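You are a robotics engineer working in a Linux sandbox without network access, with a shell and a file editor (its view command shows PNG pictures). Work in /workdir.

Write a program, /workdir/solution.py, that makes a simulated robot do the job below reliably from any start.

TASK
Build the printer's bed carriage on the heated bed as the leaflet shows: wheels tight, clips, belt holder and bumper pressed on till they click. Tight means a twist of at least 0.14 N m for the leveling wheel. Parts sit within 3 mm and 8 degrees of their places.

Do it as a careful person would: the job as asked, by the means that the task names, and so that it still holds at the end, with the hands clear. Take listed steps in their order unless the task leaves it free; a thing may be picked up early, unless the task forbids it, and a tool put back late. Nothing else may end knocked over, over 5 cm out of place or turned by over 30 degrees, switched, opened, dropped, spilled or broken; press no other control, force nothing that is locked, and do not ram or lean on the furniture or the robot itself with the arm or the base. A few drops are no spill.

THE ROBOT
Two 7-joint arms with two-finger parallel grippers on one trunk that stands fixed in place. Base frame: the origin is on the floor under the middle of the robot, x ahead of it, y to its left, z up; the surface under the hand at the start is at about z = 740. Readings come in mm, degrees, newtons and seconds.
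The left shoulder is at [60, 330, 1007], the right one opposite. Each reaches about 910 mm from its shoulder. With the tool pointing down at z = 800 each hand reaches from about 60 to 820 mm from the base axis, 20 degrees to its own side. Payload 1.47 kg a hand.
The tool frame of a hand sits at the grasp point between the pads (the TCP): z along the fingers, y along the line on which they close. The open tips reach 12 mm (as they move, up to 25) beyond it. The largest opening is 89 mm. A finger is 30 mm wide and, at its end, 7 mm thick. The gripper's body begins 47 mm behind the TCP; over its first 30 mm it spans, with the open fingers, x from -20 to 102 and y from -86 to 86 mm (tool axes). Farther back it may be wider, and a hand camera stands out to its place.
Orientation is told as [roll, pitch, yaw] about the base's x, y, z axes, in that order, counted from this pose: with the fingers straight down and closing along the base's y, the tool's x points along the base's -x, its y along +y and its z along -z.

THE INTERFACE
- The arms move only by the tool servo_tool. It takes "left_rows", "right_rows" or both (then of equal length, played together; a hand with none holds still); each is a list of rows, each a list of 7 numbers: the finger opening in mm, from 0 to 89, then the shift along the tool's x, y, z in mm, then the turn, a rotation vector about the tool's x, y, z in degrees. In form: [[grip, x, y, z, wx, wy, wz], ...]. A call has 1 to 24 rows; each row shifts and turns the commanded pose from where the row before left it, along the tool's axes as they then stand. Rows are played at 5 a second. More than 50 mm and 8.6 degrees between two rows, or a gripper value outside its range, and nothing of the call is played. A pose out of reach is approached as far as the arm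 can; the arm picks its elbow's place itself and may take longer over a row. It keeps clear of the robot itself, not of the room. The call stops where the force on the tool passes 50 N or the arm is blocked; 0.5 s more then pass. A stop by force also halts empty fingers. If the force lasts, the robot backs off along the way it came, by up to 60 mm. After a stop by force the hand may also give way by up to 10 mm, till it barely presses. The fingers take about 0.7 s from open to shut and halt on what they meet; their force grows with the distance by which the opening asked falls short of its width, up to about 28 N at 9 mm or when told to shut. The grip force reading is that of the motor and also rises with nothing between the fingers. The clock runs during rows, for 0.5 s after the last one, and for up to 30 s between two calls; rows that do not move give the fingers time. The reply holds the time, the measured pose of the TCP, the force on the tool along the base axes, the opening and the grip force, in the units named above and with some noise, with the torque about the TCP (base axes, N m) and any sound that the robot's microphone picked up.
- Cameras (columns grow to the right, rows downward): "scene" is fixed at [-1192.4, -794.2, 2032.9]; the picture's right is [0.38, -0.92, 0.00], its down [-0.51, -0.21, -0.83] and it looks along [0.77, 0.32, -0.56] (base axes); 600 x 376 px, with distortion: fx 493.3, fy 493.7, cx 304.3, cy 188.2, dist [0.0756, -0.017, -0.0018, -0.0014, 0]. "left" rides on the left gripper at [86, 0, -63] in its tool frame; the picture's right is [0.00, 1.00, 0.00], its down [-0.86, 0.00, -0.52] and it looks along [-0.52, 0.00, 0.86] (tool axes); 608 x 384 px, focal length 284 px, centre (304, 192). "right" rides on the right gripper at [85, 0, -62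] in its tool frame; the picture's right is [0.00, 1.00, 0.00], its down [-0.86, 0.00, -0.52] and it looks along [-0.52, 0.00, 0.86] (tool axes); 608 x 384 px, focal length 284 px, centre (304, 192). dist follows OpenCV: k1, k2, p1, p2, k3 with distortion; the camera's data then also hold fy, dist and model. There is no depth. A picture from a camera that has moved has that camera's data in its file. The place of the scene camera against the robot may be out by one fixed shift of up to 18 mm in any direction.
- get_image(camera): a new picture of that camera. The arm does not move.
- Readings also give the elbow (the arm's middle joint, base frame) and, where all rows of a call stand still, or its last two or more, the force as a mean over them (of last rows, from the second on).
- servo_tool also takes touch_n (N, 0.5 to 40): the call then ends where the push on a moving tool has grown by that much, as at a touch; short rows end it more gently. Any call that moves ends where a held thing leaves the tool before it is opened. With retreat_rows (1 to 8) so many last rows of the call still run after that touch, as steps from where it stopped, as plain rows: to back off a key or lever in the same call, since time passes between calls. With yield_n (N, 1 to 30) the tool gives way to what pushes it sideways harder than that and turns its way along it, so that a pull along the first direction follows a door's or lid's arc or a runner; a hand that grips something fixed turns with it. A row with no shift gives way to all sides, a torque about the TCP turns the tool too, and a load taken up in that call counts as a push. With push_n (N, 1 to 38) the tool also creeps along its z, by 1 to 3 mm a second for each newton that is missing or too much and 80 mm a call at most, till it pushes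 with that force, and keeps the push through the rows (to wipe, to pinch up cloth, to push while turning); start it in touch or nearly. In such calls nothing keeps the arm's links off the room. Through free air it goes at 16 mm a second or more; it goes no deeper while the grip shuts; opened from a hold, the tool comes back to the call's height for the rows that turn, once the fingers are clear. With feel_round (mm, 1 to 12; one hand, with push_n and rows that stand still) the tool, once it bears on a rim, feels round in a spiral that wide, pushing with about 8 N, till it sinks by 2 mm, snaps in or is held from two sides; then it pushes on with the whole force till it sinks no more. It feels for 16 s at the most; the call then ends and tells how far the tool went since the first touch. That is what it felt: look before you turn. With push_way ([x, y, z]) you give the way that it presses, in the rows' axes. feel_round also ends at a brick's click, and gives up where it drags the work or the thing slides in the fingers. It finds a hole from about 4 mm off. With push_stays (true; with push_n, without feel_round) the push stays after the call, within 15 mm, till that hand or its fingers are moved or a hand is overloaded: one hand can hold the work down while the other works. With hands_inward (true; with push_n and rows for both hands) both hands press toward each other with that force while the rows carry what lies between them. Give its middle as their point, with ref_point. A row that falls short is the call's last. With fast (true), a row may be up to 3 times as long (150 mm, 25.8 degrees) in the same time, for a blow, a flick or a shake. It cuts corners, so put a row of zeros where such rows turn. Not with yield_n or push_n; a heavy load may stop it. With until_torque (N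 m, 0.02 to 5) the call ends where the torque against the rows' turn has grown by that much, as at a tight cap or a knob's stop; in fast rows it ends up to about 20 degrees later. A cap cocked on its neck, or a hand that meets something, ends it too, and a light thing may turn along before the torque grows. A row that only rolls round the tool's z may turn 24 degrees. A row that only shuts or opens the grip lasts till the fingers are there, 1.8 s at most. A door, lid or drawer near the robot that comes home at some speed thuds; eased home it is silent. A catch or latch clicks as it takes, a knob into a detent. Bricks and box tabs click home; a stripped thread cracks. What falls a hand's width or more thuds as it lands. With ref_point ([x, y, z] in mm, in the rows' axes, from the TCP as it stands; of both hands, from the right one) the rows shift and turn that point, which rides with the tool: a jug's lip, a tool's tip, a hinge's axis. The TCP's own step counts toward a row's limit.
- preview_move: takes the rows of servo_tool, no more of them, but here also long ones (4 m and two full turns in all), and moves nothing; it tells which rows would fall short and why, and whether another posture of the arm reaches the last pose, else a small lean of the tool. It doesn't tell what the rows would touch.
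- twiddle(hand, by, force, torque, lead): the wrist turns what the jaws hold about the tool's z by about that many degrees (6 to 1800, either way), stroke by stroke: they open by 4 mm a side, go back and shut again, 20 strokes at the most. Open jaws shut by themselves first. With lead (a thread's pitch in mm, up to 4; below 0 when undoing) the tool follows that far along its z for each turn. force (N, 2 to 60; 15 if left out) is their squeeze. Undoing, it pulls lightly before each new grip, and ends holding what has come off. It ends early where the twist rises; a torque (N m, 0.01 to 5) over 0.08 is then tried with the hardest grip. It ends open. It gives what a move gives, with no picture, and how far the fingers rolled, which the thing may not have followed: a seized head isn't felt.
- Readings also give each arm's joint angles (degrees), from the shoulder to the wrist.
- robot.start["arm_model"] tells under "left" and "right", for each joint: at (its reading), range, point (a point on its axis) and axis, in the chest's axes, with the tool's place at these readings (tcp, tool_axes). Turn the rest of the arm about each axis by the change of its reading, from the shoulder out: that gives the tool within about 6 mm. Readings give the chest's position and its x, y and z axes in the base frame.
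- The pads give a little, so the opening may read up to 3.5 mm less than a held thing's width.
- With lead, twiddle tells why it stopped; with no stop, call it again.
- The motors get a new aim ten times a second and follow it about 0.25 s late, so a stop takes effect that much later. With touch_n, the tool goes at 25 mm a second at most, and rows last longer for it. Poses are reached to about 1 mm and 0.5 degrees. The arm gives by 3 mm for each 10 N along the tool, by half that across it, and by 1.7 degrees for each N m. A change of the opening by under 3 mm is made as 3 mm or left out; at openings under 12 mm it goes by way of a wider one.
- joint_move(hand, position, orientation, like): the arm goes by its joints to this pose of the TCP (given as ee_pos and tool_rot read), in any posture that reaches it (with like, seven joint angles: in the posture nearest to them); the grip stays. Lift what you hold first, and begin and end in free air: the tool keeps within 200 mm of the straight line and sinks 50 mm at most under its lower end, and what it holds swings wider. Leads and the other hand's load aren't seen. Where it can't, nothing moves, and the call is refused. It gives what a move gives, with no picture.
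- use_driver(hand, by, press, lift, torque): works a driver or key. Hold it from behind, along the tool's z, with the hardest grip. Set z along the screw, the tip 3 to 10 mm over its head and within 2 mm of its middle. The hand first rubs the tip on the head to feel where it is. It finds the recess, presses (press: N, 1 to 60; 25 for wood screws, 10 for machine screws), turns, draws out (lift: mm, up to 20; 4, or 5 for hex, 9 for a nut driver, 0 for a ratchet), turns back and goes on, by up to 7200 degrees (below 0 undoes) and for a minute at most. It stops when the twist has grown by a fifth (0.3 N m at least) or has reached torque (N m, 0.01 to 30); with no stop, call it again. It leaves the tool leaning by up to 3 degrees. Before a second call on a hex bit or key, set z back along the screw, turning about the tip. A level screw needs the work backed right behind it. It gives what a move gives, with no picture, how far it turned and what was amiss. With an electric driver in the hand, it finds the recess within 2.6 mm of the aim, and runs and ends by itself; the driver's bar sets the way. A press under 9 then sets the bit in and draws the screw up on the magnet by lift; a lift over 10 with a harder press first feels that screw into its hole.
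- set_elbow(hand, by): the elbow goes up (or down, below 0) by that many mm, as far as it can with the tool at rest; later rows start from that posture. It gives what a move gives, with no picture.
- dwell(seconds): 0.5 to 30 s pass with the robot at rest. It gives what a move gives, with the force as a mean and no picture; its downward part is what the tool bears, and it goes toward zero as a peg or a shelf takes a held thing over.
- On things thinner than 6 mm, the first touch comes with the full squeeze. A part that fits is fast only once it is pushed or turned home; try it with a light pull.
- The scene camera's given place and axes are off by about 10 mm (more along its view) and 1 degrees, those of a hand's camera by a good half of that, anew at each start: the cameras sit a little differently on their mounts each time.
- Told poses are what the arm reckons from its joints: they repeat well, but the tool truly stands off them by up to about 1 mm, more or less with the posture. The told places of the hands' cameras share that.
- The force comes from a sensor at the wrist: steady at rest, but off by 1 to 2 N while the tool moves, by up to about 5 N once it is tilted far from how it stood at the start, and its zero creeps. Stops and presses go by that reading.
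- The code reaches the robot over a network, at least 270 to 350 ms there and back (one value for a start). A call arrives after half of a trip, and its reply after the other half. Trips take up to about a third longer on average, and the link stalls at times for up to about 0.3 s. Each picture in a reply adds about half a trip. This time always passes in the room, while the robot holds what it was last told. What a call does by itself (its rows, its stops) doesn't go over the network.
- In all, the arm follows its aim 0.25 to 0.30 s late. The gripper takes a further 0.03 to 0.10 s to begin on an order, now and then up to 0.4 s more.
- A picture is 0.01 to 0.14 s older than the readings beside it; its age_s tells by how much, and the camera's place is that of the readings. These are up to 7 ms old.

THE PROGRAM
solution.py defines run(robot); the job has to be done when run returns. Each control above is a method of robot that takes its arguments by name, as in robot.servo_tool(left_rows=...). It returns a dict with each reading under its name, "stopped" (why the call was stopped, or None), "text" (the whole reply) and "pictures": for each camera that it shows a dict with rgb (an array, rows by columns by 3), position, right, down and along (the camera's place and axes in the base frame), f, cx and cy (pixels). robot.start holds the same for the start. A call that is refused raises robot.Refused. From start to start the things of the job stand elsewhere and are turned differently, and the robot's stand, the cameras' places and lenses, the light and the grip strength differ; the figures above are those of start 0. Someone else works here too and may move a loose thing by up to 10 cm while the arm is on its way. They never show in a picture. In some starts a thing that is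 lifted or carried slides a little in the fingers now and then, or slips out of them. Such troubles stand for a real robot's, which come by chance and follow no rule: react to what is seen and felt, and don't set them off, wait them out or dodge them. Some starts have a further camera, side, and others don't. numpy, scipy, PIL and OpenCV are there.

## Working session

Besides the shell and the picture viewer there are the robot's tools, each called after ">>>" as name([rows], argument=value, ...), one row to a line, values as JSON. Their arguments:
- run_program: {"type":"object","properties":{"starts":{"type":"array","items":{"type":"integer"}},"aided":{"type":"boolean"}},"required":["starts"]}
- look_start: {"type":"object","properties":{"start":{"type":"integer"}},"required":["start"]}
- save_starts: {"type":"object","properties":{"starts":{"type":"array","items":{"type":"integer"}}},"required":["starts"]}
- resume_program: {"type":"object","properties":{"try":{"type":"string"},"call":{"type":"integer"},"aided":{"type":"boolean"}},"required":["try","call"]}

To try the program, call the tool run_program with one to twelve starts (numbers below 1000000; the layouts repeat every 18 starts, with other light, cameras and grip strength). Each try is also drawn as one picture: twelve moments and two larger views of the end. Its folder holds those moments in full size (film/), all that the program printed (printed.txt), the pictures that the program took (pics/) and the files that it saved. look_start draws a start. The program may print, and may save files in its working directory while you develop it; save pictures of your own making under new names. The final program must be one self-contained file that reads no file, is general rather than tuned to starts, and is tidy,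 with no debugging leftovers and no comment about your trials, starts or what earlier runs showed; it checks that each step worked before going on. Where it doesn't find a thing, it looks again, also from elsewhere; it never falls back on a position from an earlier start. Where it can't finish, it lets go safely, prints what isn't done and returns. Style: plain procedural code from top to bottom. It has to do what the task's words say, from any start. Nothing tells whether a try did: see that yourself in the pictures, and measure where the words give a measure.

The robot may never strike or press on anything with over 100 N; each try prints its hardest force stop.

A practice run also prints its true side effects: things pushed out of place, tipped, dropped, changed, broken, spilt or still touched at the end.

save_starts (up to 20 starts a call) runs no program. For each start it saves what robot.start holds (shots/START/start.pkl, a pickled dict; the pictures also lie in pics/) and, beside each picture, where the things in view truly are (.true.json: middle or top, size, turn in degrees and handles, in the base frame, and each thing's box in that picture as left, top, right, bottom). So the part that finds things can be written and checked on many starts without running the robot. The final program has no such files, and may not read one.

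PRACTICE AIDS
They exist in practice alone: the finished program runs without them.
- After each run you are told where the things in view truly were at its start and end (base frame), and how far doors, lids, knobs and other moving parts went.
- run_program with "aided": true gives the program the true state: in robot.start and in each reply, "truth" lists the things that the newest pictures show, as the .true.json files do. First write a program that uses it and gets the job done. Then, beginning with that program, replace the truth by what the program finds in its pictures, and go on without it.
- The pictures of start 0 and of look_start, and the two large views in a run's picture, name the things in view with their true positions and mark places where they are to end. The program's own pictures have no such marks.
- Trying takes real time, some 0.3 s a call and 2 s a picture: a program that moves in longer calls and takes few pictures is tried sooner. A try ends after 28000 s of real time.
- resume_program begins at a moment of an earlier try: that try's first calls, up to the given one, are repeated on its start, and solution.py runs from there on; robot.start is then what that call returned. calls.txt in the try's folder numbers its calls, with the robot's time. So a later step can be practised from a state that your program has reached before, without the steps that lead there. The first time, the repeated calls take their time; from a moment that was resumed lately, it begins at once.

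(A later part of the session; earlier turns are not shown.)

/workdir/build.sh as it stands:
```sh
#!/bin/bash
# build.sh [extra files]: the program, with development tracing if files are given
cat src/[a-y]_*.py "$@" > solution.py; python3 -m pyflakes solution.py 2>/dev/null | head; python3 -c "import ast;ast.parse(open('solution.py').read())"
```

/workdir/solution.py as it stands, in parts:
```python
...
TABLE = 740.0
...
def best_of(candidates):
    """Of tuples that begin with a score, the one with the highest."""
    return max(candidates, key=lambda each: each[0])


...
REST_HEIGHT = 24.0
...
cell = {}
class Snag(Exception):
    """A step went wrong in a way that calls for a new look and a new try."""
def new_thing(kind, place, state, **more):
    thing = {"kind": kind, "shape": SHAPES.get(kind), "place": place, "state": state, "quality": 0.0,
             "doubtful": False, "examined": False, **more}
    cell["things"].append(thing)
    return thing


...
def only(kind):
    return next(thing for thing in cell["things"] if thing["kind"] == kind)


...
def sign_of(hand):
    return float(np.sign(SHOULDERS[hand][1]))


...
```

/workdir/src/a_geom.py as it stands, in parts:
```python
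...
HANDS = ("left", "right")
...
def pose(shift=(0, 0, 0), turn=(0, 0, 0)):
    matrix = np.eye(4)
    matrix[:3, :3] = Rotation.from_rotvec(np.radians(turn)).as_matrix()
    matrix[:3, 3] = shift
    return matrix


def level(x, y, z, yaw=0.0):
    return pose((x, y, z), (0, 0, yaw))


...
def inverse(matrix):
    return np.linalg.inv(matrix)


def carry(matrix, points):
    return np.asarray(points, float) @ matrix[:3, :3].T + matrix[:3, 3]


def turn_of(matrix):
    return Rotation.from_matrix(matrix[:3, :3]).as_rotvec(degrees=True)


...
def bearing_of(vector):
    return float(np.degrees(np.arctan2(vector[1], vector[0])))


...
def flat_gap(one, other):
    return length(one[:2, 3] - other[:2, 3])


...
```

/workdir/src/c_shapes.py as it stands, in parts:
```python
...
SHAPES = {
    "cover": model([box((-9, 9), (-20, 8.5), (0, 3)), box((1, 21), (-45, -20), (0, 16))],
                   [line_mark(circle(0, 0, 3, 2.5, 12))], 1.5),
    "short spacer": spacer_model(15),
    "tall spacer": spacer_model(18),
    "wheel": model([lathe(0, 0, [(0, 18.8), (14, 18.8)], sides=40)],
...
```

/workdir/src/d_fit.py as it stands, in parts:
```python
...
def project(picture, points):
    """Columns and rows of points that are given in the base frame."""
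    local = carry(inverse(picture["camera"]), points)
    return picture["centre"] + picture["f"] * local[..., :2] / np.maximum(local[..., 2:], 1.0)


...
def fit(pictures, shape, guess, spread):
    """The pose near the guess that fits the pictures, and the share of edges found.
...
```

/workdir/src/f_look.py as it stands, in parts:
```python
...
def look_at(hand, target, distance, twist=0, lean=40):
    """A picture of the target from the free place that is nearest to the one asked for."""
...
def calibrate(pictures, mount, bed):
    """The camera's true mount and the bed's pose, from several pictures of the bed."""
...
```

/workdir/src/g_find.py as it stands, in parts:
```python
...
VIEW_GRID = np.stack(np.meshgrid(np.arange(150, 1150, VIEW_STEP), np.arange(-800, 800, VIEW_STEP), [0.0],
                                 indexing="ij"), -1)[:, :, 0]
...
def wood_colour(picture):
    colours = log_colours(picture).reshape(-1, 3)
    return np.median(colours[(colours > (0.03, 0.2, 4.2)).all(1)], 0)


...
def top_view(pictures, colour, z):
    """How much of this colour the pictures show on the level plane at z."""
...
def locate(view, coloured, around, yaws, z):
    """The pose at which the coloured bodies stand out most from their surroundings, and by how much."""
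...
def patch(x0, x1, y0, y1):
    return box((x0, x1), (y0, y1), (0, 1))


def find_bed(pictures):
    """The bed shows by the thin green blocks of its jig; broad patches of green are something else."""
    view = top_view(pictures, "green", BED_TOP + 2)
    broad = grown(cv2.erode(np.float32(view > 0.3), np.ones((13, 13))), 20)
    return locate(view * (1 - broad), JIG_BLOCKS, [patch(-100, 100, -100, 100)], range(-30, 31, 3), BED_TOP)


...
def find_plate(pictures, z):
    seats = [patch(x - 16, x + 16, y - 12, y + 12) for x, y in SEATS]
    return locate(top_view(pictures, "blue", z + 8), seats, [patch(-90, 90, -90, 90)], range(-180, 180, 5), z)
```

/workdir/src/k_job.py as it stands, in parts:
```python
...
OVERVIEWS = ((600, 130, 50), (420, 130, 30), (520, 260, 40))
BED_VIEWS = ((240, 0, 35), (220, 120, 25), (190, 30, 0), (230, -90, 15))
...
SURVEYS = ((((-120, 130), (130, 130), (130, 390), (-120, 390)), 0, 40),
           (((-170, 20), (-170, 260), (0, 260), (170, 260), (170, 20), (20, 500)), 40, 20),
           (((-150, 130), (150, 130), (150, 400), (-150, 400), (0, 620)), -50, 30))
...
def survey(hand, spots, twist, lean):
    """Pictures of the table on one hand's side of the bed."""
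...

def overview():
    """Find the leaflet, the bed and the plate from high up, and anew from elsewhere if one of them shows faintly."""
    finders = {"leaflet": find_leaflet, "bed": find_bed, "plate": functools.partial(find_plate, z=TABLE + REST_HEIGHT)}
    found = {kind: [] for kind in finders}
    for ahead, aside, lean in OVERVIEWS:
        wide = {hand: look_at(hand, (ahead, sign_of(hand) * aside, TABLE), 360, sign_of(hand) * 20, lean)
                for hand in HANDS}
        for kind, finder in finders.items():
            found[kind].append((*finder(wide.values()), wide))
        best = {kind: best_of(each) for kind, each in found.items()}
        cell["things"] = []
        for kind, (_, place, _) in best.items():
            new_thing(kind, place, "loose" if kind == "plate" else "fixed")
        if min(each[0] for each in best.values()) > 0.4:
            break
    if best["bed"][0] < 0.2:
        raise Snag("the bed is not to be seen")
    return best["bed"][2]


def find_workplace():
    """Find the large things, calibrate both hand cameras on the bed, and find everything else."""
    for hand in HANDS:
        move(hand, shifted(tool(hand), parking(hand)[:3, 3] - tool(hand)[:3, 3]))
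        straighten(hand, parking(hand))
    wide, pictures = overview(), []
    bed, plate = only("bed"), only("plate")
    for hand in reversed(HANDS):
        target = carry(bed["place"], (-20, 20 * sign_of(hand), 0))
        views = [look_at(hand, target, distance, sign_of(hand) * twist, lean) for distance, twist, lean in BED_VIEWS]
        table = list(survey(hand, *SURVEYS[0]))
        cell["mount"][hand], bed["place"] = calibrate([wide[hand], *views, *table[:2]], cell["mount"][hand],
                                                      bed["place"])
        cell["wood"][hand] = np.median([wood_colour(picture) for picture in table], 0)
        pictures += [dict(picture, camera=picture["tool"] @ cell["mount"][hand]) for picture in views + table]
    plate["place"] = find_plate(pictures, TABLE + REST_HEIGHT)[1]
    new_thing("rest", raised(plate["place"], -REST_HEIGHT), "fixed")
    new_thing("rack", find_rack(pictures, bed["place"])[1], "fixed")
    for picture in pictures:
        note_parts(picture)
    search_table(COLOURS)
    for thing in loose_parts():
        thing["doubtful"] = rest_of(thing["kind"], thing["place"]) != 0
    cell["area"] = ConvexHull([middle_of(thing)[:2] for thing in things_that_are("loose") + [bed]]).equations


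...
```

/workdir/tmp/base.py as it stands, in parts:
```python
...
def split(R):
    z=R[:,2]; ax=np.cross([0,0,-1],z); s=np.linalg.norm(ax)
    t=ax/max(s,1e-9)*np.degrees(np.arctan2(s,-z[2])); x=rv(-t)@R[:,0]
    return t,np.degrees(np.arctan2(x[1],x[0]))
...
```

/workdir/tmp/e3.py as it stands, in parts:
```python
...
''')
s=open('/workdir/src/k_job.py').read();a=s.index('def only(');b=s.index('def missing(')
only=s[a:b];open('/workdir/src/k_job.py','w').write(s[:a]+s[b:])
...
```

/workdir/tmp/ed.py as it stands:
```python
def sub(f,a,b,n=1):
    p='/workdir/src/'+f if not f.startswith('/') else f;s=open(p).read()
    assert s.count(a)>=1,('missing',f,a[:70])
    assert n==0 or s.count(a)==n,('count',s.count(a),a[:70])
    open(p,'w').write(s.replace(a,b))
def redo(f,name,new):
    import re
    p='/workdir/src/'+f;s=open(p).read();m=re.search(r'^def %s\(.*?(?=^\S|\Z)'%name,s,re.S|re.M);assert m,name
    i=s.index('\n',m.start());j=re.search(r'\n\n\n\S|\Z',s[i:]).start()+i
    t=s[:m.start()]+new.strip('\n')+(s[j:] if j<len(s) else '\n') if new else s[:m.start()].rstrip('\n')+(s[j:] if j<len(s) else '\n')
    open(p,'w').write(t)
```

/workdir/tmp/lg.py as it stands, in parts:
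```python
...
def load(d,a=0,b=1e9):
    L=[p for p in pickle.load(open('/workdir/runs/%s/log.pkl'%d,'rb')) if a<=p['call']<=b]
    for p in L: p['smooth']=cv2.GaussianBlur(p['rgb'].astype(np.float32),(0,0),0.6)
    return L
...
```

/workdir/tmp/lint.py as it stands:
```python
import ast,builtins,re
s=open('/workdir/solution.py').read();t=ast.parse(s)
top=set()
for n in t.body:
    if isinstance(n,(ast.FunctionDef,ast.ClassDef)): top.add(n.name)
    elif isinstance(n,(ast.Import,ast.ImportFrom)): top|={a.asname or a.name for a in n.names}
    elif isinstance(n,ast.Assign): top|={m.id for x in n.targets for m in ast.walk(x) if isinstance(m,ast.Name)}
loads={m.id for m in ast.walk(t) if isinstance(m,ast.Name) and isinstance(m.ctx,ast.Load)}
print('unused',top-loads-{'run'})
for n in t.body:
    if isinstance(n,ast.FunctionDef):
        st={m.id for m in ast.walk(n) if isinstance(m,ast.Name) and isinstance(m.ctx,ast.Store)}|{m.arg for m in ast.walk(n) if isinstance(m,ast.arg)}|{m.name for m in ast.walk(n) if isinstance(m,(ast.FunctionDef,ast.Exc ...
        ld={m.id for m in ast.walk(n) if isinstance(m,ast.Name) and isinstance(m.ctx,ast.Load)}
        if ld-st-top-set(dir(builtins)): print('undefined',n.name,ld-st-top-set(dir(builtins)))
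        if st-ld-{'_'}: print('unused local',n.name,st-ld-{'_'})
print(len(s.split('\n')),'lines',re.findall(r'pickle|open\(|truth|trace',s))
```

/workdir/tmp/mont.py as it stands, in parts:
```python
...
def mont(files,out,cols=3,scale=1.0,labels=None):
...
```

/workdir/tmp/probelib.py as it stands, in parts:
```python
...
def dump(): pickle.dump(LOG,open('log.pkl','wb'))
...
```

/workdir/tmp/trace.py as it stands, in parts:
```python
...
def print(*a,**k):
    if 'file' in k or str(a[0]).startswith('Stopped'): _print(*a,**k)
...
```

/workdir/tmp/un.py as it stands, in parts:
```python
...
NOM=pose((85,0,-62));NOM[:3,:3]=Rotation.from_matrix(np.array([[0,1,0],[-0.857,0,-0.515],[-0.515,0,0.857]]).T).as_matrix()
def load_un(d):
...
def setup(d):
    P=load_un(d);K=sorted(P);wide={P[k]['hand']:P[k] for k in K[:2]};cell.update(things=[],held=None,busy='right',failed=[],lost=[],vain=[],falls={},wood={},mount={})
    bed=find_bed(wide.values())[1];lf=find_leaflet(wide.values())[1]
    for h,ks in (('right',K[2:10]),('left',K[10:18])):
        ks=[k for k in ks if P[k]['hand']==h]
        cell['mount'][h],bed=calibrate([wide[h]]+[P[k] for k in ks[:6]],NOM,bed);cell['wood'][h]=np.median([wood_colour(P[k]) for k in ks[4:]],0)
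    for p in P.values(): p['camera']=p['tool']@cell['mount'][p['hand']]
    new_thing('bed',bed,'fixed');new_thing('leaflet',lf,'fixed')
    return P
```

View /workdir/tmp/a.png

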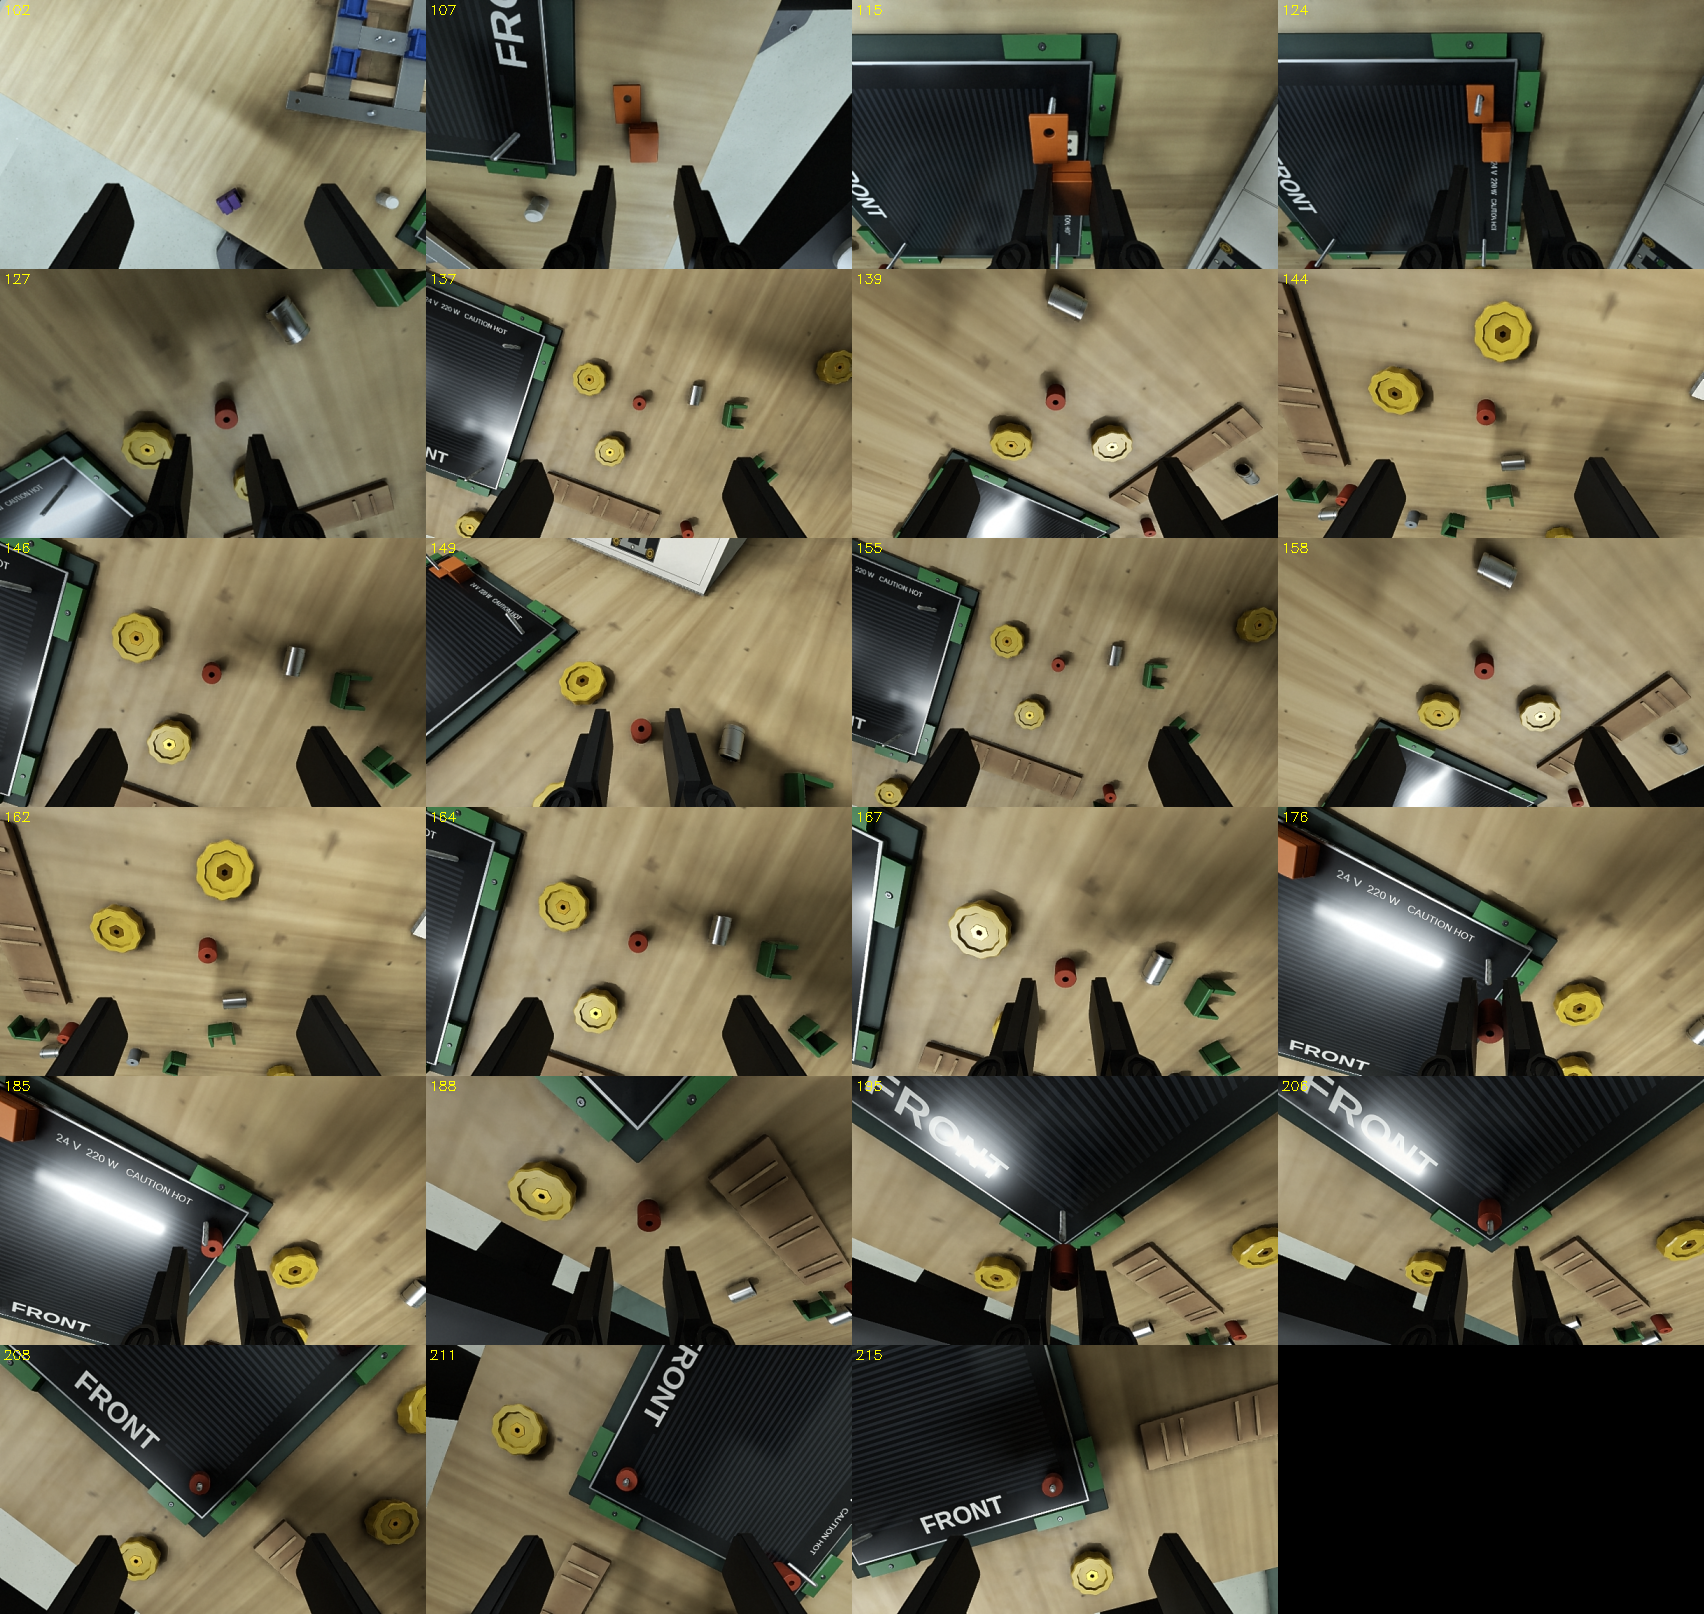

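```bash
cd /workdir/tmp && cat > z6.py <<'E'
from un import *
P=load_un('041_start114')
def tgt(k,d): return carry(P[k]['camera'],(0,0,d))
for name,ks,ds in (('right',(51,54,56,61,64,67,69,72),(240,220,190,230,270,270,270,270)),('left',(81,86,88,93,95,98,100,102),(240,220,190,230,270,270,270,270))):
    T=np.array([tgt(k,d) for k,d in zip(ks,ds)]);print(name,T[:4].mean(0),'yaw',bearing_of(T[5]+T[6]-T[4]-T[7]),T[4:].round(1).tolist())
# sensitivity of the calibration to the first guess
rng=np.random.default_rng(0)
for i in range(14):
    bed=level(540+rng.normal()*.7,147.5+rng.normal()*.7,749,-3+rng.normal()*.1);ps=[P[k] for k in (48,51,54,56,61,64,67)]
    m,b=calibrate(ps,NOM,bed);d=inverse(NOM)@m;print(d[:3,3],turn_of(d),b[:3,3],turn_of(b)[2].round(2))
E
python3 z6.py
```

```text
right [518.98 129.97 748.98] yaw -3.3499151163020557 [[414.2, 25.5, 740.4], [664.5, 10.5, 739.9], [649.4, -248.9, 739.6], [399.4, -234.5, 739.7]]
left [515.64 177.29 749.47] yaw 0.47949989763154205 [[413.6, 286.9, 740.7], [663.6, 288.9, 740.9], [659.8, 548.9, 741.3], [410.7, 546.7, 741.2]]
[ 0.54 -2.2   9.5 ] [0.11 0.28 0.86] [541.95 149.98 749.  ] 0.16
[ 0.39 -2.43  9.51] [0.05 0.3  0.91] [542.   149.93 749.  ] 0.1
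[-0.04 -1.62  9.47] [0.23 0.4  0.88] [541.97 150.01 749.  ] 0.11
[-0.05 -0.99  9.44] [0.31 0.35 0.92] [541.79 149.9  749.  ] -0.09
[ 0.55 -2.09  9.48] [0.12 0.28 0.85] [541.9  150.01 749.  ] 0.17
[ 0.39 -2.49  9.54] [0.04 0.3  0.9 ] [542.   149.93 749.  ] 0.07
[ 0.11 -1.53  9.53] [0.24 0.37 0.9 ] [542.01 149.97 749.  ] 0.05
[ 0.47 -2.48  9.52] [0.04 0.29 0.92] [542.   149.92 749.  ] 0.09
[ 0.16 -2.03  9.55] [0.15 0.36 0.91] [541.95 149.96 749.  ] 0.11
[ 0.35 -1.97  9.47] [0.15 0.31 0.89] [542.   149.94 749.  ] 0.05
[ 0.21 -2.23  9.52] [0.1  0.34 0.91] [541.99 149.93 749.  ] 0.1
[ 0.22 -2.12  9.52] [0.12 0.34 0.87] [541.97 149.97 749.  ] 0.13
[ 0.49 -2.34  9.51] [0.08 0.28 0.88] [541.98 149.94 749.  ] 0.12
[ 0.2  -2.24  9.55] [0.1  0.35 0.91] [541.98 149.94 749.  ] 0.11
```

```bash
cd /workdir/tmp && cat > z6.py <<'E'
from un import *
P=load_un('041_start114')
for x,y,yaw in itertools.product((537.5,540,542.5),(147.5,150,152.5),(-3,)):
    bed=level(x,y,749,yaw);ps=[P[k] for k in (48,51,54,56,61,64,67)]
    for p in ps: p['camera']=p['tool']@NOM
    f=[fit([p],SHAPES['bed'],bed,(8,8,8,.5,.5,1)) for p in ps]
    m,b=calibrate(ps,NOM,bed);d=inverse(NOM)@m;print(x,y,d[:3,3],turn_of(d),b[:3,3],turn_of(b)[2].round(2),np.array([s for _,s in f]))
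E
python3 z6.py
```

```text
537.5 147.5 [ 0.41 -2.28  9.49] [0.09 0.3  0.88] [541.98 149.94 749.  ] 0.12 [0.52 0.41 0.3  0.35 0.36 0.48 0.47]
537.5 150 [ 1.03 -1.54  9.69] [0.14 0.2  0.87] [541.43 149.77 749.  ] 0.03 [0.48 0.37 0.33 0.4  0.36 0.5  0.45]
537.5 152.5 [ 0.57 -2.2   9.49] [0.1  0.27 0.86] [541.99 149.96 749.  ] 0.14 [0.54 0.42 0.31 0.35 0.32 0.51 0.45]
540 147.5 [ 0.45 -2.28  9.49] [0.09 0.29 0.85] [541.97 149.96 749.  ] 0.15 [0.57 0.41 0.36 0.39 0.37 0.53 0.46]
540 150 [ 0.51 -2.36  9.51] [0.07 0.28 0.88] [541.98 149.94 749.  ] 0.11 [0.55 0.33 0.3  0.37 0.36 0.5  0.47]
540 152.5 [-5.6   1.06 10.29] [ 0.58 -0.08  0.33] [535.13 155.83 749.  ] 0.54 [0.52 0.39 0.29 0.36 0.33 0.61 0.46]
542.5 147.5 [ 0.95 -2.21  9.49] [0.11 0.18 0.87] [541.98 149.94 749.  ] 0.11 [0.53 0.42 0.28 0.4  0.37 0.5  0.44]
542.5 150 [ 0.22 -2.17  9.49] [0.11 0.34 0.92] [542.02 149.93 749.  ] 0.08 [0.55 0.41 0.27 0.37 0.34 0.57 0.45]
542.5 152.5 [-5.55  1.6  10.11] [ 0.65 -0.06  0.37] [534.86 155.96 749.  ] 0.38 [0.5  0.32 0.3  0.37 0.34 0.52 0.43]
```

```bash
cd /workdir/tmp && cat > calset.py <<'E'
# the calibration pictures of untraced runs
from un import *
import un,os
os.makedirs('cal',exist_ok=True)
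for d in sorted(glob.glob('/workdir/runs/03[48]_start*')+glob.glob('/workdir/runs/04[0-9]_start*')):
    d=d.split('/')[-1]
    if os.path.exists('cal/%s.pkl'%d): continue
    g=glob.glob;un.glob.glob=lambda pat:sorted(g(pat),key=lambda f:int(f.split('/')[-1].split('_')[0]))[:27]
    P=load_un(d);un.glob.glob=g;K=sorted(P);n=0
    while P[K[n]]['hand']=='left' and P[K[n+1]]['hand']=='right': n+=2
    for p in P.values(): p.pop('smooth')
    pickle.dump(([P[k] for k in K[:n]],[P[k] for k in K[n:n+16]]),open('cal/%s.pkl'%d,'wb'))
E
python3 calset.py; ls cal | wc -l
cat > calb.py <<'E'
from un import *
import multiprocessing as mp,time
cv2.setNumThreads(1)
def get(f):
    W,V=pickle.load(open(f,'rb'))
    for p in W+V: p['smooth']=cv2.GaussianBlur(p['rgb'].astype(np.float32),(0,0),0.6)
    i=max(range(0,len(W),2),key=lambda i:find_bed(W[i:i+2])[0]);bed=find_bed(W[i:i+2])[1]
    return bed,{h:[W[i+(h=='right')]]+[p for p in V if p['hand']==h][:6] for h in HANDS}
def shares(ps,m,bed): return np.array([fit([dict(p,camera=p['tool']@m)],SHAPES['bed'],bed,(0,0,0,0,0,0))[1] for p in ps])
def one(f):
    bed,S=get(f);o=[];b=bed;t=time.time()
    for h in ('right','left'):
        m,b=calibrate(S[h],NOM,b);o.append((b,shares(S[h],m,b),inverse(NOM)@m))
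    return '%s guess %s %+.0f | r-l %s %.2f | %s %s %.0fs'%(f[4:-4],(bed-b)[:2,3].round(0),turn_of(bed)[2]-turn_of(b)[2],(o[0][0]-b)[:2,3].round(1),turn_of(o[0][0])[2]-turn_of(b)[2],*[' '.join('%2.0f'%(100*s) for s in x[1])+' ;' for x in o],time.time()-t)
if __name__=='__main__':
    with mp.Pool(2) as pool:
        for r in pool.imap(one,sorted(glob.glob('cal/*.pkl'))): print(r,flush=True)
E
python3 calb.py
```

```text
48
034_start54 guess [ 0. -2.] +0 | r-l [0.3 2.3] 0.28 | 93 91 87 79 87 77 77 ; 91 86 87 88 89 82 80 ; 5s
034_start55 guess [ 1. -1.] -0 | r-l [-1.3 -1.7] -0.14 | 82 89 82 71 84 86 77 ; 74 80 81 80 89 89 80 ; 5s
034_start56 guess [6. 4.] +0 | r-l [-0.4  1.9] 0.20 | 82 86 85 79 90 87 81 ; 88 86 88 85 92 84 86 ; 5s
034_start57 guess [-2.  1.] +0 | r-l [-1.1  0.2] 0.07 | 76 87 86 83 89 80 76 ; 90 83 85 68 89 84 89 ; 5s
034_start58 guess [8. 3.] +0 | r-l [-0.5 -0.3] 0.09 | 81 85 88 76 91 97 80 ; 91 86 86 76 85 88 89 ; 5s
034_start59 guess [ 1. -0.] -0 | r-l [ 0.9 -0.2] -0.06 | 77 89 86 86 82 92 80 ; 91 90 85 83 80 83 83 ; 5s
034_start60 guess [-9.  3.] +0 | r-l [-1.   1.3] 0.08 | 86 89 88 86 85 85 90 ; 90 81 82 81 83 88 85 ; 5s
034_start61 guess [2. 3.] +0 | r-l [-0.3 -0.9] -0.04 | 90 87 85 86 88 84 78 ; 90 90 88 83 91 82 88 ; 5s
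034_start62 guess [ 0. -2.] -0 | r-l [-1.8  0.2] 0.01 | 81 86 78 76 73 90 79 ; 71 58 54 48 62 73 70 ; 5s
034_start63 guess [2. 1.] -0 | r-l [-0.7 -1.1] -0.03 | 79 89 87 82 87 83 75 ; 87 86 84 91 82 84 89 ; 5s
034_start68 guess [-5. -2.] +0 | r-l [-2.3 -0.5] -0.06 | 87 88 82 76 79 82 79 ; 87 90 82 85 90 82 83 ; 5s
034_start71 guess [-3.  6.] +0 | r-l [0.6 1.9] 0.13 | 82 71 74 60 73 72 61 ; 73 75 79 68 71 79 73 ; 5s
038_start100 guess [2. 2.] -0 | r-l [-0.6 -1.6] -0.00 | 84 85 80 83 84 88 74 ; 85 83 78 82 87 92 77 ; 5s
038_start101 guess [-6. -7.] +0 | r-l [0.3 0.3] -0.04 | 77 89 86 69 75 81 73 ; 92 84 88 87 86 88 88 ; 5s
038_start90 guess [-3. -5.] +0 | r-l [ 0.7 -1.8] -0.04 | 91 91 80 78 79 78 78 ; 92 91 88 81 85 81 80 ; 5s
038_start91 guess [4. 5.] -0 | r-l [0.7 1.1] -0.00 | 89 89 87 89 92 90 84 ; 84 86 89 76 81 85 80 ; 5s
038_start92 guess [ 3. -5.] +0 | r-l [1.  0.3] 0.16 | 80 85 76 73 83 77 71 ; 89 90 87 80 85 83 84 ; 5s
038_start93 guess [-1. -1.] -0 | r-l [2.2 1. ] -0.04 | 78 88 82 76 85 83 72 ; 90 85 81 89 80 80 85 ; 5s
038_start94 guess [-4.  3.] +0 | r-l [1.2 1.7] 0.05 | 63 78 79 62 78 90 72 ; 91 88 83 77 82 84 85 ; 5s
038_start95 guess [-2. -7.] -0 | r-l [-1.2 -0.6] 0.00 | 73 79 77 67 78 92 66 ; 94 85 86 88 89 83 86 ; 5s
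038_start96 guess [2. 3.] +0 | r-l [-1.5 -0.5] -0.03 | 82 86 87 86 89 89 77 ; 79 82 76 59 72 82 80 ; 4s
038_start97 guess [ 2. -4.] +0 | r-l [-1.1 -0. ] -0.04 | 86 84 88 62 80 78 74 ; 91 87 88 82 85 88 86 ; 5s
038_start98 guess [-2.  3.] +0 | r-l [-0.4 -1. ] 0.13 | 90 90 88 83 89 94 80 ; 82 89 88 75 84 85 81 ; 5s
038_start99 guess [-4.  4.] +0 | r-l [-1.6 -0.9] 0.01 | 82 90 85 82 87 83 75 ; 77 81 72 70 74 82 78 ; 5s
040_start102 guess [ 1. -3.] +0 | r-l [1.3 0.4] 0.01 | 71 87 85 76 79 93 73 ; 88 88 86 86 81 88 88 ; 4s
040_start103 guess [ 1. -4.] +0 | r-l [-1.3  0.6] 0.05 | 85 87 83 80 84 88 75 ; 79 73 76 68 73 90 75 ; 4s
040_start104 guess [-3. -5.] -0 | r-l [-0.3 -1.2] -0.03 | 91 88 90 84 89 92 87 ; 70 85 84 83 85 82 80 ; 5s
040_start105 guess [ 1. -0.] +0 | r-l [0.8 1.5] 0.07 | 88 90 86 89 89 91 80 ; 90 89 84 83 88 89 82 ; 5s
040_start106 guess [-4. -2.] +0 | r-l [-1.2  0.9] 0.17 | 87 80 87 73 82 92 82 ; 82 85 79 72 77 85 77 ; 4s
040_start107 guess [ 4. -1.] +0 | r-l [ 1.4 -0.4] 0.09 | 68 88 90 85 89 91 85 ; 84 92 87 85 88 80 84 ; 4s
040_start108 guess [-4. -7.] +0 | r-l [-0.6  1.4] -0.01 | 70 69 72 57 58 79 68 ; 93 90 88 85 90 83 89 ; 5s
040_start109 guess [-1.  2.] -0 | r-l [-0.4 -1.1] 0.04 | 86 88 91 81 87 88 83 ; 84 91 87 75 83 90 76 ; 4s
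040_start110 guess [1. 0.] +0 | r-l [1.5 0.3] 0.11 | 82 89 89 79 88 93 79 ; 82 88 86 69 83 84 79 ; 5s
040_start111 guess [5. 1.] +0 | r-l [-0.7 -1.8] -0.01 | 67 74 77 70 72 73 59 ; 90 87 88 76 88 85 85 ; 5s
040_start112 guess [-4. -4.] +0 | r-l [-1.2  0.4] -0.01 | 77 85 85 77 81 95 74 ; 80 86 81 69 76 82 81 ; 5s
040_start113 guess [-1.  3.] -0 | r-l [-1.1 -1.5] -0.06 | 87 88 88 73 89 90 82 ; 91 86 84 80 90 88 88 ; 5s
041_start107 guess [1. 2.] +0 | r-l [ 1.3 -0.5] -0.00 | 82 86 91 82 88 92 82 ; 86 93 87 81 84 84 84 ; 4s
041_start114 guess [-2. -3.] -3 | r-l [-0.2 -0.2] 0.13 | 57 85 85 75 82 66 66 ; 91 81 79 88 78 86 81 ; 4s
041_start115 guess [-2.  2.] -0 | r-l [-0.6  1. ] 0.04 | 87 83 82 82 77 85 66 ; 92 88 90 85 92 85 86 ; 5s
041_start116 guess [4. 0.] +0 | r-l [-0.3  0.8] -0.03 | 81 83 85 83 86 85 53 ; 81 86 90 88 87 82 82 ; 4s
041_start117 guess [ 2. 10.] -0 | r-l [ 0.1 -1. ] -0.10 | 65 81 63 56 71 68 67 ; 89 86 87 84 90 85 89 ; 5s
041_start118 guess [-1. -0.] +0 | r-l [1.7 0.6] 0.03 | 90 87 89 82 89 94 86 ; 75 83 85 75 83 88 80 ; 4s
041_start119 guess [-8. -4.] -0 | r-l [-1.1 -1.1] -0.16 | 81 88 88 80 90 89 77 ; 88 88 87 87 90 86 86 ; 5s
041_start120 guess [ 3. -4.] +0 | r-l [ 0.8 -0.1] -0.04 | 89 87 89 88 89 90 80 ; 89 87 87 74 89 88 85 ; 4s
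041_start121 guess [ 5. -3.] -0 | r-l [ 0.2 -0.9] 0.04 | 84 88 91 85 88 86 79 ; 88 87 85 87 86 91 82 ; 5s
041_start122 guess [ 2. -1.] +0 | r-l [-1.1 -0.9] 0.03 | 90 88 89 91 89 85 81 ; 89 88 85 79 80 81 82 ; 5s
041_start123 guess [ 1. -6.] -0 | r-l [-0.3  1.1] -0.09 | 83 85 86 77 89 90 76 ; 83 90 91 75 85 87 81 ; 5s
041_start124 guess [-4.  4.] +0 | r-l [-0.8  0.4] 0.08 | 85 90 88 90 91 96 80 ; 87 87 81 67 74 75 80 ; 4s
```

```bash
cd /workdir/tmp && cat > calc.py <<'E'
from calb import *
def cal2(pictures, mount, bed, spreads):
    marks = np.array(list(itertools.product((-100, 0, 100), (-100, 0, 100), [0])), float)
    for spread in spreads:
        sightings = []
        for picture in pictures:
            picture["camera"] = picture["tool"] @ mount
            place, share = fit([picture], SHAPES["bed"], bed, spread)
            pixels = project(picture, carry(place, marks))
            inside = (np.abs(pixels - picture["centre"]) < picture["centre"] + 30).all(1)
            if share > 0.4:
                sightings.append((picture, marks[inside], pixels[inside]))
        if len(sightings) < 2: return mount,bed
        solved = least_squares(mount_misses, np.zeros(9), loss="soft_l1", f_scale=0.5, args=(mount, bed, sightings))
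        mount, bed = mount @ pose(solved.x[:3], solved.x[3:6]), bed @ level(*solved.x[6:8], 0, solved.x[8])
    return mount, bed
A=(8,8,8,.5,.5,1);B=(8,8,8,.5,.5,2.5);C=(2,2,2,.3,.3,.4);D=(1,1,1,.2,.2,.2)
V={'old':(A,C,D),'new':(B,A,C,D)}
def two(f):
    bed,S=get(f);rng=np.random.default_rng(int(f.split('start')[1][:-4]));out=[]
    for h in HANDS:
        m0,b0=cal2(S[h],NOM,bed,(B,A,C,D,D))
        for yaw in (rng.choice([-3,3]),rng.choice([-4.5,4.5])):
            g=bed@level(*rng.normal(size=2)*4,0,yaw-turn_of(bed)[2])
            for n,sp in V.items():
                m,b=cal2(S[h],NOM,g,sp);s=shares(S[h],m,b);out.append((n,abs(yaw),flat_gap(b,b0),abs(turn_of(b@inverse(b0))[2]),np.median(s),np.sort(s)[1]))
    return out
if __name__=='__main__':
    with mp.Pool(2) as pool: R=sum(pool.map(two,sorted(glob.glob('cal/*.pkl'))),[])
    pickle.dump(R,open('calc.pkl','wb'))
    for n in V:
        for y in (3,4.5):
            r=np.array([x[2:] for x in R if x[0]==n and x[1]==y]);bad=(r[:,0]>1)|(r[:,1]>.5)
            print(n,y,'bad',bad.sum(),'of',len(r),'| good: min median %.2f min 2nd %.2f'%(r[~bad,2].min(),r[~bad,3].min()),'| bad',r[bad][np.argsort(-r[bad][:,3])][:4].round(2).tolist())
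E
time python3 calc.py
```

```text
Still running in the background as job /tmp/bash_jobs.1000/b7a9cabefe62 (pid 13735).
```

```bash
cat /tmp/bash_jobs.1000/b7a9cabefe62/stdout; cd /workdir; grep -n "def calibrate" -A18 src/*.py | head -3; grep -ln "def find_workplace\|def find_leaflet" src/*.py
```

```text
old 3 bad 4 of 96 | good: min median 0.66 min 2nd 0.57 | bad [[2.37, 0.22, 0.74, 0.38], [7.14, 0.27, 0.46, 0.35], [7.35, 0.04, 0.47, 0.31], [20.48, 0.65, 0.21, 0.16]]
old 4.5 bad 69 of 96 | good: min median 0.61 min 2nd 0.58 | bad [[1.12, 0.05, 0.75, 0.54], [1.05, 0.1, 0.57, 0.54], [1.25, 0.04, 0.71, 0.48], [2.45, 0.22, 0.76, 0.42]]
new 3 bad 0 of 96 | good: min median 0.65 min 2nd 0.56 | bad []
new 4.5 bad 0 of 96 | good: min median 0.67 min 2nd 0.59 | bad []
src/f_look.py:53:def calibrate(pictures, mount, bed):
src/f_look.py-54-    """The camera's true mount and the bed's pose, from several pictures of the bed."""
src/f_look.py-55-    marks = np.array(list(itertools.product((-100, 0, 100), (-100, 0, 100), [0])), float)
src/g_find.py
src/k_job.py
```

```bash
cd /workdir/tmp && cat > z7.py <<'E'
from ed import *
redo('f_look.py','calibrate','''
def remounted(pictures, mount):
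    return [dict(picture, camera=picture["tool"] @ mount) for picture in pictures]


def calibrate(pictures, mount, bed):
    """The camera's true mount and the bed's pose, from several pictures of the bed that have to agree on them."""
    marks = np.array(list(itertools.product((-100, 0, 100), (-100, 0, 100), [0])), float)
    for shift, tilt, turn in ((8, 0.5, 2.5), (8, 0.5, 1), (2, 0.3, 0.4), (1, 0.2, 0.2)):
        sightings = []
        for picture in remounted(pictures, mount):
            place, share = fit([picture], SHAPES["bed"], bed, (shift, shift, shift, tilt, tilt, turn))
            pixels = project(picture, carry(place, marks))
            inside = (np.abs(pixels - picture["centre"]) < picture["centre"] + 30).all(1)
            if share > 0.4:
                sightings.append((picture, marks[inside], pixels[inside]))
        if len(sightings) < 2:
            raise Snag("the bed is not seen well enough")
        solved = least_squares(mount_misses, np.zeros(9), loss="soft_l1", f_scale=0.5, args=(mount, bed, sightings))
        mount, bed = mount @ pose(solved.x[:3], solved.x[3:6]), bed @ level(*solved.x[6:8], 0, solved.x[8])
    if sum(fit([picture], SHAPES["bed"], bed, np.zeros(6))[1] < 0.4 for picture in remounted(pictures, mount)) > 1:
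        raise Snag("the pictures of the bed do not agree")
    return mount, bed
''')
redo('g_find.py','find_leaflet','''
def find_leaflet(pictures, bed):
    """The leaflet shows by its white foot, which stands beyond the bed."""
    view = top_view(pictures, "white", TABLE) * (VIEW_GRID[..., 0] > bed[0, 3])
    around = [patch(-30, 0, -210, 210), patch(0, 30, -240, -210), patch(0, 30, 210, 240)]
    return locate(view, [patch(0, 30, -210, 210)], around, range(-40, 41, 2), TABLE)
''')
redo('k_job.py','overview','''
def overview():
    """Find the bed, the leaflet and the plate from high up, and anew from elsewhere if one of them shows faintly."""
    beds, leaflets, plates = [], [], []
    for ahead, aside, lean in OVERVIEWS:
        wide = {hand: look_at(hand, (ahead, sign_of(hand) * aside, TABLE), 360, sign_of(hand) * 20, lean)
                for hand in HANDS}
        beds.append((*find_bed(wide.values()), wide))
        leaflets.append(find_leaflet(wide.values(), best_of(beds)[1]))
        plates.append(find_plate(wide.values(), TABLE + REST_HEIGHT))
        bed, leaflet, plate = best_of(beds), best_of(leaflets), best_of(plates)
        cell["things"] = []
        new_thing("leaflet", leaflet[1], "fixed")
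        new_thing("bed", bed[1], "fixed")
        new_thing("plate", plate[1], "loose")
        if min(bed[0], leaflet[0], plate[0]) > 0.4:
            break
    if bed[0] < 0.2:
        raise Snag("the bed is not to be seen")
    return bed[2]


def calibrate_hand(hand, wide):
    """Calibrate a hand's camera on the bed, if need be anew from other sides; returns the pictures taken."""
    bed = only("bed")
    for swing in (0, 30, -30):
        target = carry(bed["place"], (-20, 20 * sign_of(hand), 0))
        views = [look_at(hand, target, distance, sign_of(hand) * twist + swing, lean)
                 for distance, twist, lean in BED_VIEWS]
        table = list(survey(hand, *SURVEYS[0]))
        try:
            cell["mount"][hand], bed["place"] = calibrate([wide, *views, *table[:2]], cell["mount"][hand], bed["place"])
        except Snag as snag:
            print(f"{snag}: looking again")
            bed["place"] = find_bed(views)[1]
        else:
            cell["wood"][hand] = np.median([wood_colour(picture) for picture in table], 0)
            return remounted(views + table, cell["mount"][hand])
    raise Snag(f"the {hand} camera cannot be calibrated")
''')
s=open('/workdir/src/k_job.py').read();a=s.index('    wide, pictures = overview(), []');b=s.index('    plate["place"] = find_plate(pictures')
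open('/workdir/src/k_job.py','w').write(s[:a]+'''    wide = overview()
    pictures = calibrate_hand("right", wide["right"]) + calibrate_hand("left", wide["left"])
    bed, plate = only("bed"), only("plate")
'''+s[b:])
sub('/workdir/tmp/un.py','find_leaflet(wide.values())','find_leaflet(wide.values(),bed)')
E
python3 z7.py && cat > cald.py <<'E'
from calb import *
def three(f):
    bed,S=get(f);W=pickle.load(open(f,'rb'))[0]
    for p in W: p['smooth']=cv2.GaussianBlur(p['rgb'].astype(np.float32),(0,0),0.6)
    lf=[find_leaflet(W[i:i+2],bed) for i in range(0,len(W),2)];o=[];b=bed
    for h in ('right','left'):
        s,g=find_bed(S[h][1:5]);m,b=calibrate(S[h],NOM,b);o+=[flat_gap(g,b),abs(turn_of(g)[2]),s]
    return [len(lf),best_of(lf)[0],*(best_of(lf)[1]-b)[:2,3]]+o
if __name__=='__main__':
    with mp.Pool(2) as pool: R=np.array(pool.map(three,sorted(glob.glob('cal/*.pkl'))))
    print(R.min(0),R.max(0),sep='\n');print(R[R[:,0]>1][:,:4])
E
python3 cald.py; cd ..; ./build.sh; python3 tmp/lint.py; awk 'length>120' solution.py | wc -l; grep -n "def find_workplace" -A22 solution.py
```

```text
[   1.      0.51  159.01 -136.5     0.53    0.      0.23    0.41    0.      0.23]
[  3.     0.8  263.48 166.22  12.2    3.     0.7   14.     3.     0.71]
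[[  2.     0.6  227.62 -16.81]
 [  2.     0.65 230.28  33.4 ]
 [  2.     0.59 250.74 -45.44]
 [  3.     0.74 243.19  20.96]
 [  2.     0.74 232.12 -16.92]
 [  2.     0.75 232.44 -15.11]
 [  2.     0.75 257.72 -36.76]
 [  3.     0.65 249.74  13.39]
 [  2.     0.66 229.66 -24.24]
 [  3.     0.74 223.6  -14.37]
 [  2.     0.78 220.52  15.8 ]
 [  2.     0.76 259.11 -39.53]
 [  3.     0.63 240.29   9.8 ]
 [  2.     0.71 228.08 -20.32]]
unused set()
1840 lines []
0
1672:def find_workplace():
1673-    """Find the large things, calibrate both hand cameras on the bed, and find everything else."""
1674-    for hand in HANDS:
1675-        move(hand, shifted(tool(hand), parking(hand)[:3, 3] - tool(hand)[:3, 3]))
1676-        straighten(hand, parking(hand))
1677-    wide = overview()
1678-    pictures = calibrate_hand("right", wide["right"]) + calibrate_hand("left", wide["left"])
1679-    bed, plate = only("bed"), only("plate")
1680-    plate["place"] = find_plate(pictures, TABLE + REST_HEIGHT)[1]
1681-    new_thing("rest", raised(plate["place"], -REST_HEIGHT), "fixed")
1682-    new_thing("rack", find_rack(pictures, bed["place"])[1], "fixed")
1683-    for picture in pictures:
1684-        note_parts(picture)
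1685-    search_table(COLOURS)
1686-    for thing in loose_parts():
1687-        thing["doubtful"] = rest_of(thing["kind"], thing["place"]) != 0
1688-    cell["area"] = ConvexHull([middle_of(thing)[:2] for thing in things_that_are("loose") + [bed]]).equations
1689-
1690-
1691-def examine(stray, seat):
1692-    """The score and pose of a part, seen from close by and from three sides."""
1693-    spots = [middle_of(stray)]
1694-    return find_strays(stray["kind"], pictures_of(spots, CLOSE_VIEWS), spots, seat)[0]
```

```bash
cd /workdir/tmp && cat > cale.py <<'E'
from calb import *
def four(f):
    bed,S=get(f);W=pickle.load(open(f,'rb'))[0]
    for p in W: p['smooth']=cv2.GaussianBlur(p['rgb'].astype(np.float32),(0,0),0.6)
    s,l=best_of([find_leaflet(W[i:i+2],bed) for i in range(0,len(W),2)]);d=(l-bed)[:2,3]
    if abs(d[1])>70 or d[0]<200:
        ims=[]
        for p in W[:2]:
            im=p['rgb'][:,:,::-1].copy();uv=project(p,carry(l,[(0,-210,0),(0,210,0)])).astype(int);cv2.line(im,tuple(uv[0].tolist()),tuple(uv[1].tolist()),(255,0,255),2);ims.append(im)
        return f[4:-4],round(s,2),d,turn_of(l)[2].round(),ims
if __name__=='__main__':
    with mp.Pool(2) as pool: R=[r for r in pool.map(four,sorted(glob.glob('cal/*.pkl'))) if r]
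    for r in R: print(*r[:4])
    mont([im for r in R[:6] for im in r[4]],'a.png',4,0.55,[r[0] for r in R[:6] for _ in (0,1)])
E
python3 cale.py
```

```text
034_start56 0.73 [245.  102.5] 4.0
034_start63 0.68 [250. 145.] -16.0
034_start68 0.8 [ 242.5 -127.5] 0.0
038_start100 0.65 [157.5 132.5] 0.0
038_start92 0.54 [237.5  97.5] 4.0
038_start93 0.51 [245.   82.5] -8.0
038_start99 0.74 [247.5 162.5] -16.0
040_start103 0.63 [247.5 -75. ] 10.0
040_start104 0.65 [ 247.5 -125. ] 0.0
040_start105 0.78 [ 227.5 -112.5] -2.0
040_start106 0.77 [242.5  92.5] -10.0
040_start110 0.8 [255.  95.] 4.0
041_start117 0.8 [255.  147.5] -14.0
041_start118 0.61 [160.  137.5] 0.0
041_start121 0.72 [250. -75.] 10.0
041_start122 0.71 [ 252.5 -135. ] 2.0
041_start123 0.74 [ 217.5 -102.5] -4.0
041_start124 0.7 [232.5 100. ] -10.0
```

View /workdir/tmp/a.png

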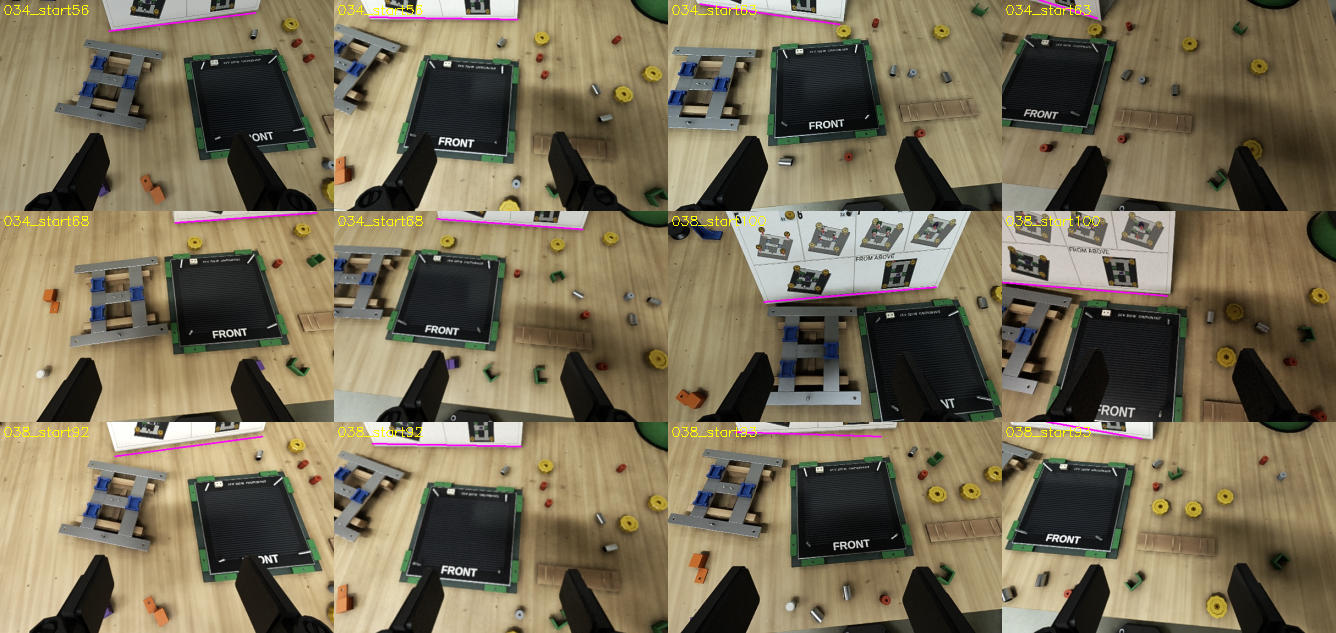

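```bash
cd /workdir && ./build.sh && python3 tmp/lint.py && cp -r src old/src_run042 && md5sum solution.py
```

```text
unused set()
1840 lines []
ee8cdc314f91430a82a6cd54a5986648  solution.py
```

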